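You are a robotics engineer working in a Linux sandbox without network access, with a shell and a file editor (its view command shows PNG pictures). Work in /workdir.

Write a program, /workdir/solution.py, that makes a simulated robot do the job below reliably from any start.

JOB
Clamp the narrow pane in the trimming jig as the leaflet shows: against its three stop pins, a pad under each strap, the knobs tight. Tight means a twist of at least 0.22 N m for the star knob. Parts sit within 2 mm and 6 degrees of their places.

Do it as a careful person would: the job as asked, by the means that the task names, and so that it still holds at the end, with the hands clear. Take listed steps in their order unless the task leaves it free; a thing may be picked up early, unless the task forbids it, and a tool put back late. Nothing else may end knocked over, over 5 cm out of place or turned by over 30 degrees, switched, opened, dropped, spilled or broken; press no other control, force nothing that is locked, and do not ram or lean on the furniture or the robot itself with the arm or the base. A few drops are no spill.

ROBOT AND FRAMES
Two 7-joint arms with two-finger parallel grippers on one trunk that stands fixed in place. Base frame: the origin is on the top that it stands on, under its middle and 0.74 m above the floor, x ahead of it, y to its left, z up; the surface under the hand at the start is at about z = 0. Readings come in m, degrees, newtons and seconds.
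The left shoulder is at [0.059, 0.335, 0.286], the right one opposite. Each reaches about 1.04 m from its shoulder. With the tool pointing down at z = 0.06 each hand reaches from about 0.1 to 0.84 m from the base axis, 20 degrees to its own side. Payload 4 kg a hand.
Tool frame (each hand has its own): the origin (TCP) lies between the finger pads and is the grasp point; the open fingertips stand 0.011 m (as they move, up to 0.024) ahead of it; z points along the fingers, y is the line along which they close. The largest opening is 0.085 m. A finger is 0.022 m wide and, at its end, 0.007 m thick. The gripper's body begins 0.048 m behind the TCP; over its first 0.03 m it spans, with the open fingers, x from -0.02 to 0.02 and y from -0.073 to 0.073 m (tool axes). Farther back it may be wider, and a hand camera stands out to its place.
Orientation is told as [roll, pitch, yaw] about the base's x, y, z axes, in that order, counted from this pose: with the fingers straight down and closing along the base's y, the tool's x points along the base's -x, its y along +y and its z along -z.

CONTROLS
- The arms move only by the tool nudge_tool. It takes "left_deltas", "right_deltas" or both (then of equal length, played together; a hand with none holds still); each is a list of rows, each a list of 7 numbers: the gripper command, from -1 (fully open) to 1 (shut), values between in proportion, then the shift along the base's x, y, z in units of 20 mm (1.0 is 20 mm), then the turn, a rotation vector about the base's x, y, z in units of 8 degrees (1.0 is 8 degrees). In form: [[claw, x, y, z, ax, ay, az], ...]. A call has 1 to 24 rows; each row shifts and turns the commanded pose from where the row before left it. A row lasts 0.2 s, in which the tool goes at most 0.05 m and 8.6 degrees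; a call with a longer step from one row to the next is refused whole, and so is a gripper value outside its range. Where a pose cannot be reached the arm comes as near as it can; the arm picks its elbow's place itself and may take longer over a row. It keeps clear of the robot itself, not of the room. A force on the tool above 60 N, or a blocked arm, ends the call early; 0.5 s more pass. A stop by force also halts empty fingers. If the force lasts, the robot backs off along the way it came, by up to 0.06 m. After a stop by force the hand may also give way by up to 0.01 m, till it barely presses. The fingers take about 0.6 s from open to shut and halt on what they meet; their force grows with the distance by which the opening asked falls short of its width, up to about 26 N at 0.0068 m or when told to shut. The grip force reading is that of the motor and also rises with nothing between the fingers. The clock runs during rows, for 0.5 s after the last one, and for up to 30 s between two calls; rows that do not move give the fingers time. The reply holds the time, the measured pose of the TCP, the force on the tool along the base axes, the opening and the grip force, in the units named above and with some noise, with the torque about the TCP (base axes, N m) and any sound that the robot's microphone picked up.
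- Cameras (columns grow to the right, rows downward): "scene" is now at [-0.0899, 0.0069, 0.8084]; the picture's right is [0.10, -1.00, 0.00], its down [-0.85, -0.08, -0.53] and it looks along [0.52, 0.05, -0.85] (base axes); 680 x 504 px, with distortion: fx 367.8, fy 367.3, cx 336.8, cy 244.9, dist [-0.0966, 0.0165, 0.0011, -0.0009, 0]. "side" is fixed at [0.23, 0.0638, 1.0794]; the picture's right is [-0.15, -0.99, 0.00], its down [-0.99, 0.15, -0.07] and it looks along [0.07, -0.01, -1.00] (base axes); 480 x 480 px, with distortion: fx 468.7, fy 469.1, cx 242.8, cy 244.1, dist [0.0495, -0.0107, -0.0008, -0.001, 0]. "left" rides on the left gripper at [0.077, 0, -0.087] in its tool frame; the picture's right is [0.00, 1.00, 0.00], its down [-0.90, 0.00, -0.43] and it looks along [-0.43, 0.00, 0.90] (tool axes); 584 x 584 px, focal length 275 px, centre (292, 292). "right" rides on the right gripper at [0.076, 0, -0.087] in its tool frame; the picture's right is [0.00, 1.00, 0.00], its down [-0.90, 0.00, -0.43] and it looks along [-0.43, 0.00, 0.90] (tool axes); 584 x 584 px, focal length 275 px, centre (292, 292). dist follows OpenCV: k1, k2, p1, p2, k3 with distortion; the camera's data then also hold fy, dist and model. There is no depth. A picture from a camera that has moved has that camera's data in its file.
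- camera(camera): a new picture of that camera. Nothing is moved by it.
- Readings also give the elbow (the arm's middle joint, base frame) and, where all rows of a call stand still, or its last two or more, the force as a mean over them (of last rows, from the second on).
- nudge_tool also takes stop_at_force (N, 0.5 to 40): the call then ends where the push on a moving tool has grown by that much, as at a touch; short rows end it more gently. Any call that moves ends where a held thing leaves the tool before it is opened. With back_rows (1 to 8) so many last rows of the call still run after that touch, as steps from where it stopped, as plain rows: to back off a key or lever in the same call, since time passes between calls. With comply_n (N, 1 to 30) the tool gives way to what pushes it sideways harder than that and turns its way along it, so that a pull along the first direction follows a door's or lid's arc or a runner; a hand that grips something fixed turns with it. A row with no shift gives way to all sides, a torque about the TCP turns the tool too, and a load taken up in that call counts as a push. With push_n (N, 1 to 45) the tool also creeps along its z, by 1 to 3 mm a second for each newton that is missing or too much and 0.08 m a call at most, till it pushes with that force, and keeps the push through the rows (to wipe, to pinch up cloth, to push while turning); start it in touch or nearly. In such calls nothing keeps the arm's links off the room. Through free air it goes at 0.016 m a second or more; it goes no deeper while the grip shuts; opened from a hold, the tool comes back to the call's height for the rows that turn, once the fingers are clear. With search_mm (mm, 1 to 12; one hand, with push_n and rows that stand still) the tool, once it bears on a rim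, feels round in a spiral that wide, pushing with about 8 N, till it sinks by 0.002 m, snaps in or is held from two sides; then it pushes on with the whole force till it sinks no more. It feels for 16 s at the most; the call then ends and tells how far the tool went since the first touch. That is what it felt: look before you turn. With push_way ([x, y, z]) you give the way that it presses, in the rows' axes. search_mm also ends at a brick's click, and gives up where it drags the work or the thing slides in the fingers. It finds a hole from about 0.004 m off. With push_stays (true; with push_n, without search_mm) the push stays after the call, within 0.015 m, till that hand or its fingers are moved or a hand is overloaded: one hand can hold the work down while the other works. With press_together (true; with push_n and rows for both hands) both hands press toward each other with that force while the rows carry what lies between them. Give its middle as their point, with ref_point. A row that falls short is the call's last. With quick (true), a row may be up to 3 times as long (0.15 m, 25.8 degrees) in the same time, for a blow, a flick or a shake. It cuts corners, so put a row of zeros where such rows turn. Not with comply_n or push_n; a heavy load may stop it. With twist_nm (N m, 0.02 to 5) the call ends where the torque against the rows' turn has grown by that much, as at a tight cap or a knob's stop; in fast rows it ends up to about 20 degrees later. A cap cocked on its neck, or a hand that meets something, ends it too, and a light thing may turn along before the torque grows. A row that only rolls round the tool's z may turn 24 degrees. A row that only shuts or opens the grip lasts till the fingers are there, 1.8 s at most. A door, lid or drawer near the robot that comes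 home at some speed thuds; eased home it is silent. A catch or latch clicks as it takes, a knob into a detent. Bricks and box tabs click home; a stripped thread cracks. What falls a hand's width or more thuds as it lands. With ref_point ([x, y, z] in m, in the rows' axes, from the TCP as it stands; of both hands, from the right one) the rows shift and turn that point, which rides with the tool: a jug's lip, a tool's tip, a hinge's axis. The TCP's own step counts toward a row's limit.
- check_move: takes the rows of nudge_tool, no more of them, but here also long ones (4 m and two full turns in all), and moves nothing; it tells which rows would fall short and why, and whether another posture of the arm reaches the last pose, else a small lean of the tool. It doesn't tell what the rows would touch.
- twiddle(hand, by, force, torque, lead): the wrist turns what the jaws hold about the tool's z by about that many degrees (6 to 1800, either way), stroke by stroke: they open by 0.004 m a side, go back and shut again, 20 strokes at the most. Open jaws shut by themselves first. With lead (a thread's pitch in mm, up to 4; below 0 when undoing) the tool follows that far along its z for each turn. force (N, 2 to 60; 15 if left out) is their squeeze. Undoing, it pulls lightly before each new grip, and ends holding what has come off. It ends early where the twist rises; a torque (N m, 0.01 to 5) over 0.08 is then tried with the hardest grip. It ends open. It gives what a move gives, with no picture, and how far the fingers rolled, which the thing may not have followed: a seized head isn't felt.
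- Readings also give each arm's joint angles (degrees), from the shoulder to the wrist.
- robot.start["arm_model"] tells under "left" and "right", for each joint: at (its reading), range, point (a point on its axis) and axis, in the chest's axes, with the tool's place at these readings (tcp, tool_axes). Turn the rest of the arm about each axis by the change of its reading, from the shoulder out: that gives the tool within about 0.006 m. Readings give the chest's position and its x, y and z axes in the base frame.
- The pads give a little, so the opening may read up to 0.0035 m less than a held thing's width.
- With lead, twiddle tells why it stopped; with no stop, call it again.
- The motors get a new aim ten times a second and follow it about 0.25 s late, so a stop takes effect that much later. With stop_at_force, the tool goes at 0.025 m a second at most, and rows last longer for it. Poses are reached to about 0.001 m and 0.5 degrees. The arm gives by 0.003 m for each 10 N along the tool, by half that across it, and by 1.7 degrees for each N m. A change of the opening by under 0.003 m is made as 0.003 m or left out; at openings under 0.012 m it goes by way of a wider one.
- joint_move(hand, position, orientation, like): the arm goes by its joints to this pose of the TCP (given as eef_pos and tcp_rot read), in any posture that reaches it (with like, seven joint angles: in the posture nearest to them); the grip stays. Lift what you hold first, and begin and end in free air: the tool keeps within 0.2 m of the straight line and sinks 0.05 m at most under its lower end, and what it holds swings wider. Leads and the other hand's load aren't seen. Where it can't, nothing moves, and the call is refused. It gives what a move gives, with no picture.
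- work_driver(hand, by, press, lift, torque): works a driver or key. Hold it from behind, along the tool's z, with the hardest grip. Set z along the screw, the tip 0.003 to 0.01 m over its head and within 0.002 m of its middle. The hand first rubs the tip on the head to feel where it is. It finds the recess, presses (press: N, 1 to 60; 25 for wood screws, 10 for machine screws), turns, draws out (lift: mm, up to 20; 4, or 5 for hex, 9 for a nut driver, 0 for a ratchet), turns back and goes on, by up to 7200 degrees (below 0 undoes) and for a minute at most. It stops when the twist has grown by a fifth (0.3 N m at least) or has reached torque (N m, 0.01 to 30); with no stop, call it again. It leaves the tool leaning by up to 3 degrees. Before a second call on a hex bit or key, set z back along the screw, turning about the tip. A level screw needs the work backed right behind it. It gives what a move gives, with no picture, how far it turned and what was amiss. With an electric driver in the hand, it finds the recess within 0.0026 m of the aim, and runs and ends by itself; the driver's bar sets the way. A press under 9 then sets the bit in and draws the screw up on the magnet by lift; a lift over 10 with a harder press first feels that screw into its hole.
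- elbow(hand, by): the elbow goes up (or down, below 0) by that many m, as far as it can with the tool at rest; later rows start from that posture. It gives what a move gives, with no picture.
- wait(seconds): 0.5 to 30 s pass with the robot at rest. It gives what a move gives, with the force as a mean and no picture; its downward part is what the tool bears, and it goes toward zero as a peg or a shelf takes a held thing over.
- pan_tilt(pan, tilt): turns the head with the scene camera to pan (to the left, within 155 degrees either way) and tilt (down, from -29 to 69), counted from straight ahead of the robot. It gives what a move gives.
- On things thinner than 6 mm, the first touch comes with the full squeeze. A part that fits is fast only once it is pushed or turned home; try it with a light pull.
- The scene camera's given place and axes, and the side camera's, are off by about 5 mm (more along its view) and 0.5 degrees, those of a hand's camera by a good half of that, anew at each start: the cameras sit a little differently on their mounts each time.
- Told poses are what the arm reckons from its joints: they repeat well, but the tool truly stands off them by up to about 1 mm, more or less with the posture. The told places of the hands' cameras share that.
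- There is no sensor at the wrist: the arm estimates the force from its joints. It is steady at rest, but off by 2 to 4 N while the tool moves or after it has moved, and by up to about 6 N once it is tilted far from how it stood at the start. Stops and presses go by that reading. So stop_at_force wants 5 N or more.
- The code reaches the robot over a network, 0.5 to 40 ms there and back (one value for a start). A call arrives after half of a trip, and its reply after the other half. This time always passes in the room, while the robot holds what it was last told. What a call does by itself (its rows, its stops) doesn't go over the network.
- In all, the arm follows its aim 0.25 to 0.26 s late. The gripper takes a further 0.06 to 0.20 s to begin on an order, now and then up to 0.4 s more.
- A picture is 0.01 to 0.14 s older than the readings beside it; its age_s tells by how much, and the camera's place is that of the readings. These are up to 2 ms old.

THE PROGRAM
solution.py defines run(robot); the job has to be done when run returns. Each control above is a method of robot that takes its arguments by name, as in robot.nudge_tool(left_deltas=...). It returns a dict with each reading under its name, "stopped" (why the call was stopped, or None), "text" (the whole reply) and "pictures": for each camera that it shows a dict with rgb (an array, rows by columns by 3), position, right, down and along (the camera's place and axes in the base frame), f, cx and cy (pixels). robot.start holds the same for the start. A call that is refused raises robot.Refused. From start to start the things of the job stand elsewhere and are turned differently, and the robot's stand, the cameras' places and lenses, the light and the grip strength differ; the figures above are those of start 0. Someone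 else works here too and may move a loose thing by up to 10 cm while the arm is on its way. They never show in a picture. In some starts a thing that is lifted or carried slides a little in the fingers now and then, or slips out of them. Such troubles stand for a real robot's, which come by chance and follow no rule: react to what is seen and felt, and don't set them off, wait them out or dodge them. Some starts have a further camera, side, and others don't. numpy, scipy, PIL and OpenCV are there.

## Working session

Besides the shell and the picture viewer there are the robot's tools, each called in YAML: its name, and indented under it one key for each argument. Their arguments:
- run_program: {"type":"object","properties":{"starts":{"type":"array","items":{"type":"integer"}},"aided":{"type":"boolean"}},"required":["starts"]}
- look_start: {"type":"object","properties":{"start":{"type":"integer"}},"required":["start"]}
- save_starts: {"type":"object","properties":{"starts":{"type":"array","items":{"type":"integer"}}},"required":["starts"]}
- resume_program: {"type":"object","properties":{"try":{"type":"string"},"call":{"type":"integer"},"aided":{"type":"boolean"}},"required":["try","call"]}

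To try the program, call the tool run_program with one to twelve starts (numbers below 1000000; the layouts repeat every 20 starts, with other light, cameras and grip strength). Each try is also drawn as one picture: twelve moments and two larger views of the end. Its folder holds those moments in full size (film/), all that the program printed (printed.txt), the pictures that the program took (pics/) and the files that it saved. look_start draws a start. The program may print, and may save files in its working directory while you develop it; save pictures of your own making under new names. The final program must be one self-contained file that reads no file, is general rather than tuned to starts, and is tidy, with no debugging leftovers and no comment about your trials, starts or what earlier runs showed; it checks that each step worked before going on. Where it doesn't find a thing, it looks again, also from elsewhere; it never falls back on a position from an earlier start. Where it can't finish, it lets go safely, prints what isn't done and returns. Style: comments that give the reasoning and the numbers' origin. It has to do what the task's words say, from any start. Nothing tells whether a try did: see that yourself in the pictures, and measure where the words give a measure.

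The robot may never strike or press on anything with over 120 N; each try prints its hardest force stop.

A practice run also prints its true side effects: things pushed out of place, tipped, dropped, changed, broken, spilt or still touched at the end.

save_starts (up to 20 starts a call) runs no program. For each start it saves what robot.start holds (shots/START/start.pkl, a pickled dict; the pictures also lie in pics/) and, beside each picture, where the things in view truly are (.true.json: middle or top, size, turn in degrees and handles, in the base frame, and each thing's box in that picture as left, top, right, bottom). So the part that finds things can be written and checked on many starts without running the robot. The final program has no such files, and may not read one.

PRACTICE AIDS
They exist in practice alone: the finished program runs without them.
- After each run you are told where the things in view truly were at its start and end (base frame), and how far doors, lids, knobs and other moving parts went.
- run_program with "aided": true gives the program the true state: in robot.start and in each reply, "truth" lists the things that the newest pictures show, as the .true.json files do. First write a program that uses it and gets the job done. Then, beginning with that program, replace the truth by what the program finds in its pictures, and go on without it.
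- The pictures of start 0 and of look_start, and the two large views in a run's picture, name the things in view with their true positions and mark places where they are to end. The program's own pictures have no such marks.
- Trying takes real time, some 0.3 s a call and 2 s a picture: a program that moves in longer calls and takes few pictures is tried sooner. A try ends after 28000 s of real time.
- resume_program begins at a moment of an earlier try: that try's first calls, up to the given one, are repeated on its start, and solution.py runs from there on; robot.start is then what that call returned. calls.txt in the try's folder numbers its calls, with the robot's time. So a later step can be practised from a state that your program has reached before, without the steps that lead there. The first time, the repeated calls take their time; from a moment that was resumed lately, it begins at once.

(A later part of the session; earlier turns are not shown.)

```bash
cd /workdir; python3 dev/t_measure.py 027_start40018 355 100 590 0; echo; python3 dev/t_measure.py 027_start33005 355 -150 455 0; echo; python3 dev/t_measure.py 027_start35008 305 -200 440 0; rm -rf __pycache__
```

```text
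591_left.json [470. 175. 209.] jig q0.66 pane - | left pad [-1.9  0.1] q0.62 | right pad -
598_left.json [470. 175. 210.] jig q0.68 pane - | left pad [-1.8  0.2] q0.67 | right pad -
602_left.json [474.  75. 209.] jig q0.64 pane - | left pad [-1.8  0.7] q0.78 | right pad [-0.5 -0.6] q0.74
609_left.json [474.  76. 209.] jig q0.65 pane - | left pad [-1.9  0.8] q0.76 | right pad [-0.6 -0.6] q0.74
616_left.json [474.  75. 209.] jig q0.65 pane [-0.6  0.9] q0.57 | left pad [-1.9  0.8] q0.78 | right pad [-0.5 -0.6] q0.79
624_left.json [474.  76. 209.] jig q0.64 pane [-0.5  0.8] q0.56 | left pad [-1.9  0.8] q0.78 | right pad [-0.3 -0.7] q0.81
631_left.json [474.  75. 209.] jig q0.65 pane [-0.5  0.8] q0.57 | left pad [-1.8  0.7] q0.78 | right pad [-0.  -0.9] q0.82
643_left.json [474.  75. 210.] jig q0.64 pane [-0.4  0.7] q0.57 | left pad [-1.8  0.7] q0.78 | right pad [ 0.1 -1. ] q0.80
647_left.json [470. 174. 209.] jig q0.67 pane - | left pad [-1.8  0.1] q0.66 | right pad -
653_left.json [470. 175. 209.] jig q0.67 pane - | left pad [-1.6  0.1] q0.64 | right pad -
664_left.json [470. 175. 209.] jig q0.68 pane - | left pad [-1.5  0. ] q0.66 | right pad -
668_left.json [300.  70. 231.] jig q0.63 pane [-0.2  0.8] q0.65 | left pad [-1.2  0.4] q0.81 | right pad [ 0.9 -1. ] q0.86

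460_right.json [ 366. -126.  210.] jig q0.38 pane - | left pad - | right pad [-2.3 -1. ] q0.73
468_right.json [ 367. -126.  209.] jig q0.36 pane [-1.6 -0.8] q0.56 | left pad [-1.7  1.4] q0.59 | right pad [-1.7  0.1] q0.58
478_right.json [ 366. -126.  209.] jig q0.39 pane - | left pad - | right pad [-2.3 -1.3] q0.75
482_right.json [356. -43. 209.] jig q0.65 pane [-0.5 -0.6] q0.75 | left pad [-0.6 -0.2] q0.92 | right pad [-0.   0.1] q0.94
490_right.json [356. -43. 209.] jig q0.65 pane [-0.5 -0.6] q0.74 | left pad [-0.5 -0.2] q0.92 | right pad [-0.   0.1] q0.94
498_right.json [356. -42. 210.] jig q0.65 pane [-0.5 -0.6] q0.75 | left pad [-0.5 -0.3] q0.92 | right pad [0.2 0.1] q0.95
504_right.json [356. -42. 209.] jig q0.65 pane [-0.4 -0.6] q0.75 | left pad [-0.4 -0.4] q0.91 | right pad [0.5 0. ] q0.94
508_right.json [ 299. -104.  232.] jig q0.63 pane [-0.8 -0.3] q0.70 | left pad [-0.6 -0.3] q0.84 | right pad [ 0.5 -0.1] q0.83

441_right.json [305. -94. 210.] jig q0.65 pane [-0.3  0.4] q0.79 | left pad [-0.9 -0.7] q0.95 | right pad [-0.  -0.1] q0.96
449_right.json [304. -95. 210.] jig q0.64 pane [-0.3  0.5] q0.78 | left pad [-0.8 -0.7] q0.96 | right pad [-0.  -0.1] q0.95
453_right.json [ 319. -176.  210.] jig q0.61 pane [-0.3  0.7] q0.84 | left pad [-0.9 -0.5] q0.94 | right pad [ 0.  -0.1] q0.95
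461_right.json [ 320. -176.  210.] jig q0.61 pane [-0.3  0.7] q0.83 | left pad [-0.9 -0.5] q0.93 | right pad [ 0. -0.] q0.96
468_right.json [ 320. -176.  209.] jig q0.60 pane [-0.3  0.7] q0.84 | left pad [-0.9 -0.5] q0.92 | right pad [ 0.1 -0.1] q0.96
476_right.json [ 320. -176.  209.] jig q0.60 pane [-0.3  0.7] q0.84 | left pad [-1.  -0.5] q0.93 | right pad [ 0. -0.] q0.96
482_right.json [ 320. -176.  210.] jig q0.61 pane [-0.3  0.7] q0.84 | left pad [-0.9 -0.5] q0.91 | right pad [0.1 0. ] q0.96
486_right.json [305. -95. 210.] jig q0.63 pane [-0.3  0.4] q0.77 | left pad [-0.8 -0.7] q0.96 | right pad [-0. -0.] q0.96
496_right.json [305. -95. 210.] jig q0.65 pane [-0.4  0.4] q0.77 | left pad [-0.9 -0.7] q0.97 | right pad [-0.   0.1] q0.97
503_right.json [305. -94. 210.] jig q0.64 pane [-0.3  0.4] q0.79 | left pad [-0.7 -0.7] q0.96 | right pad [ 0. -0.] q0.96
507_right.json [ 249. -155.  232.] jig q0.65 pane [-0.5  0.7] q0.71 | left pad [-0.6 -0.6] q0.91 | right pad [ 0.  -0.1] q0.86
```

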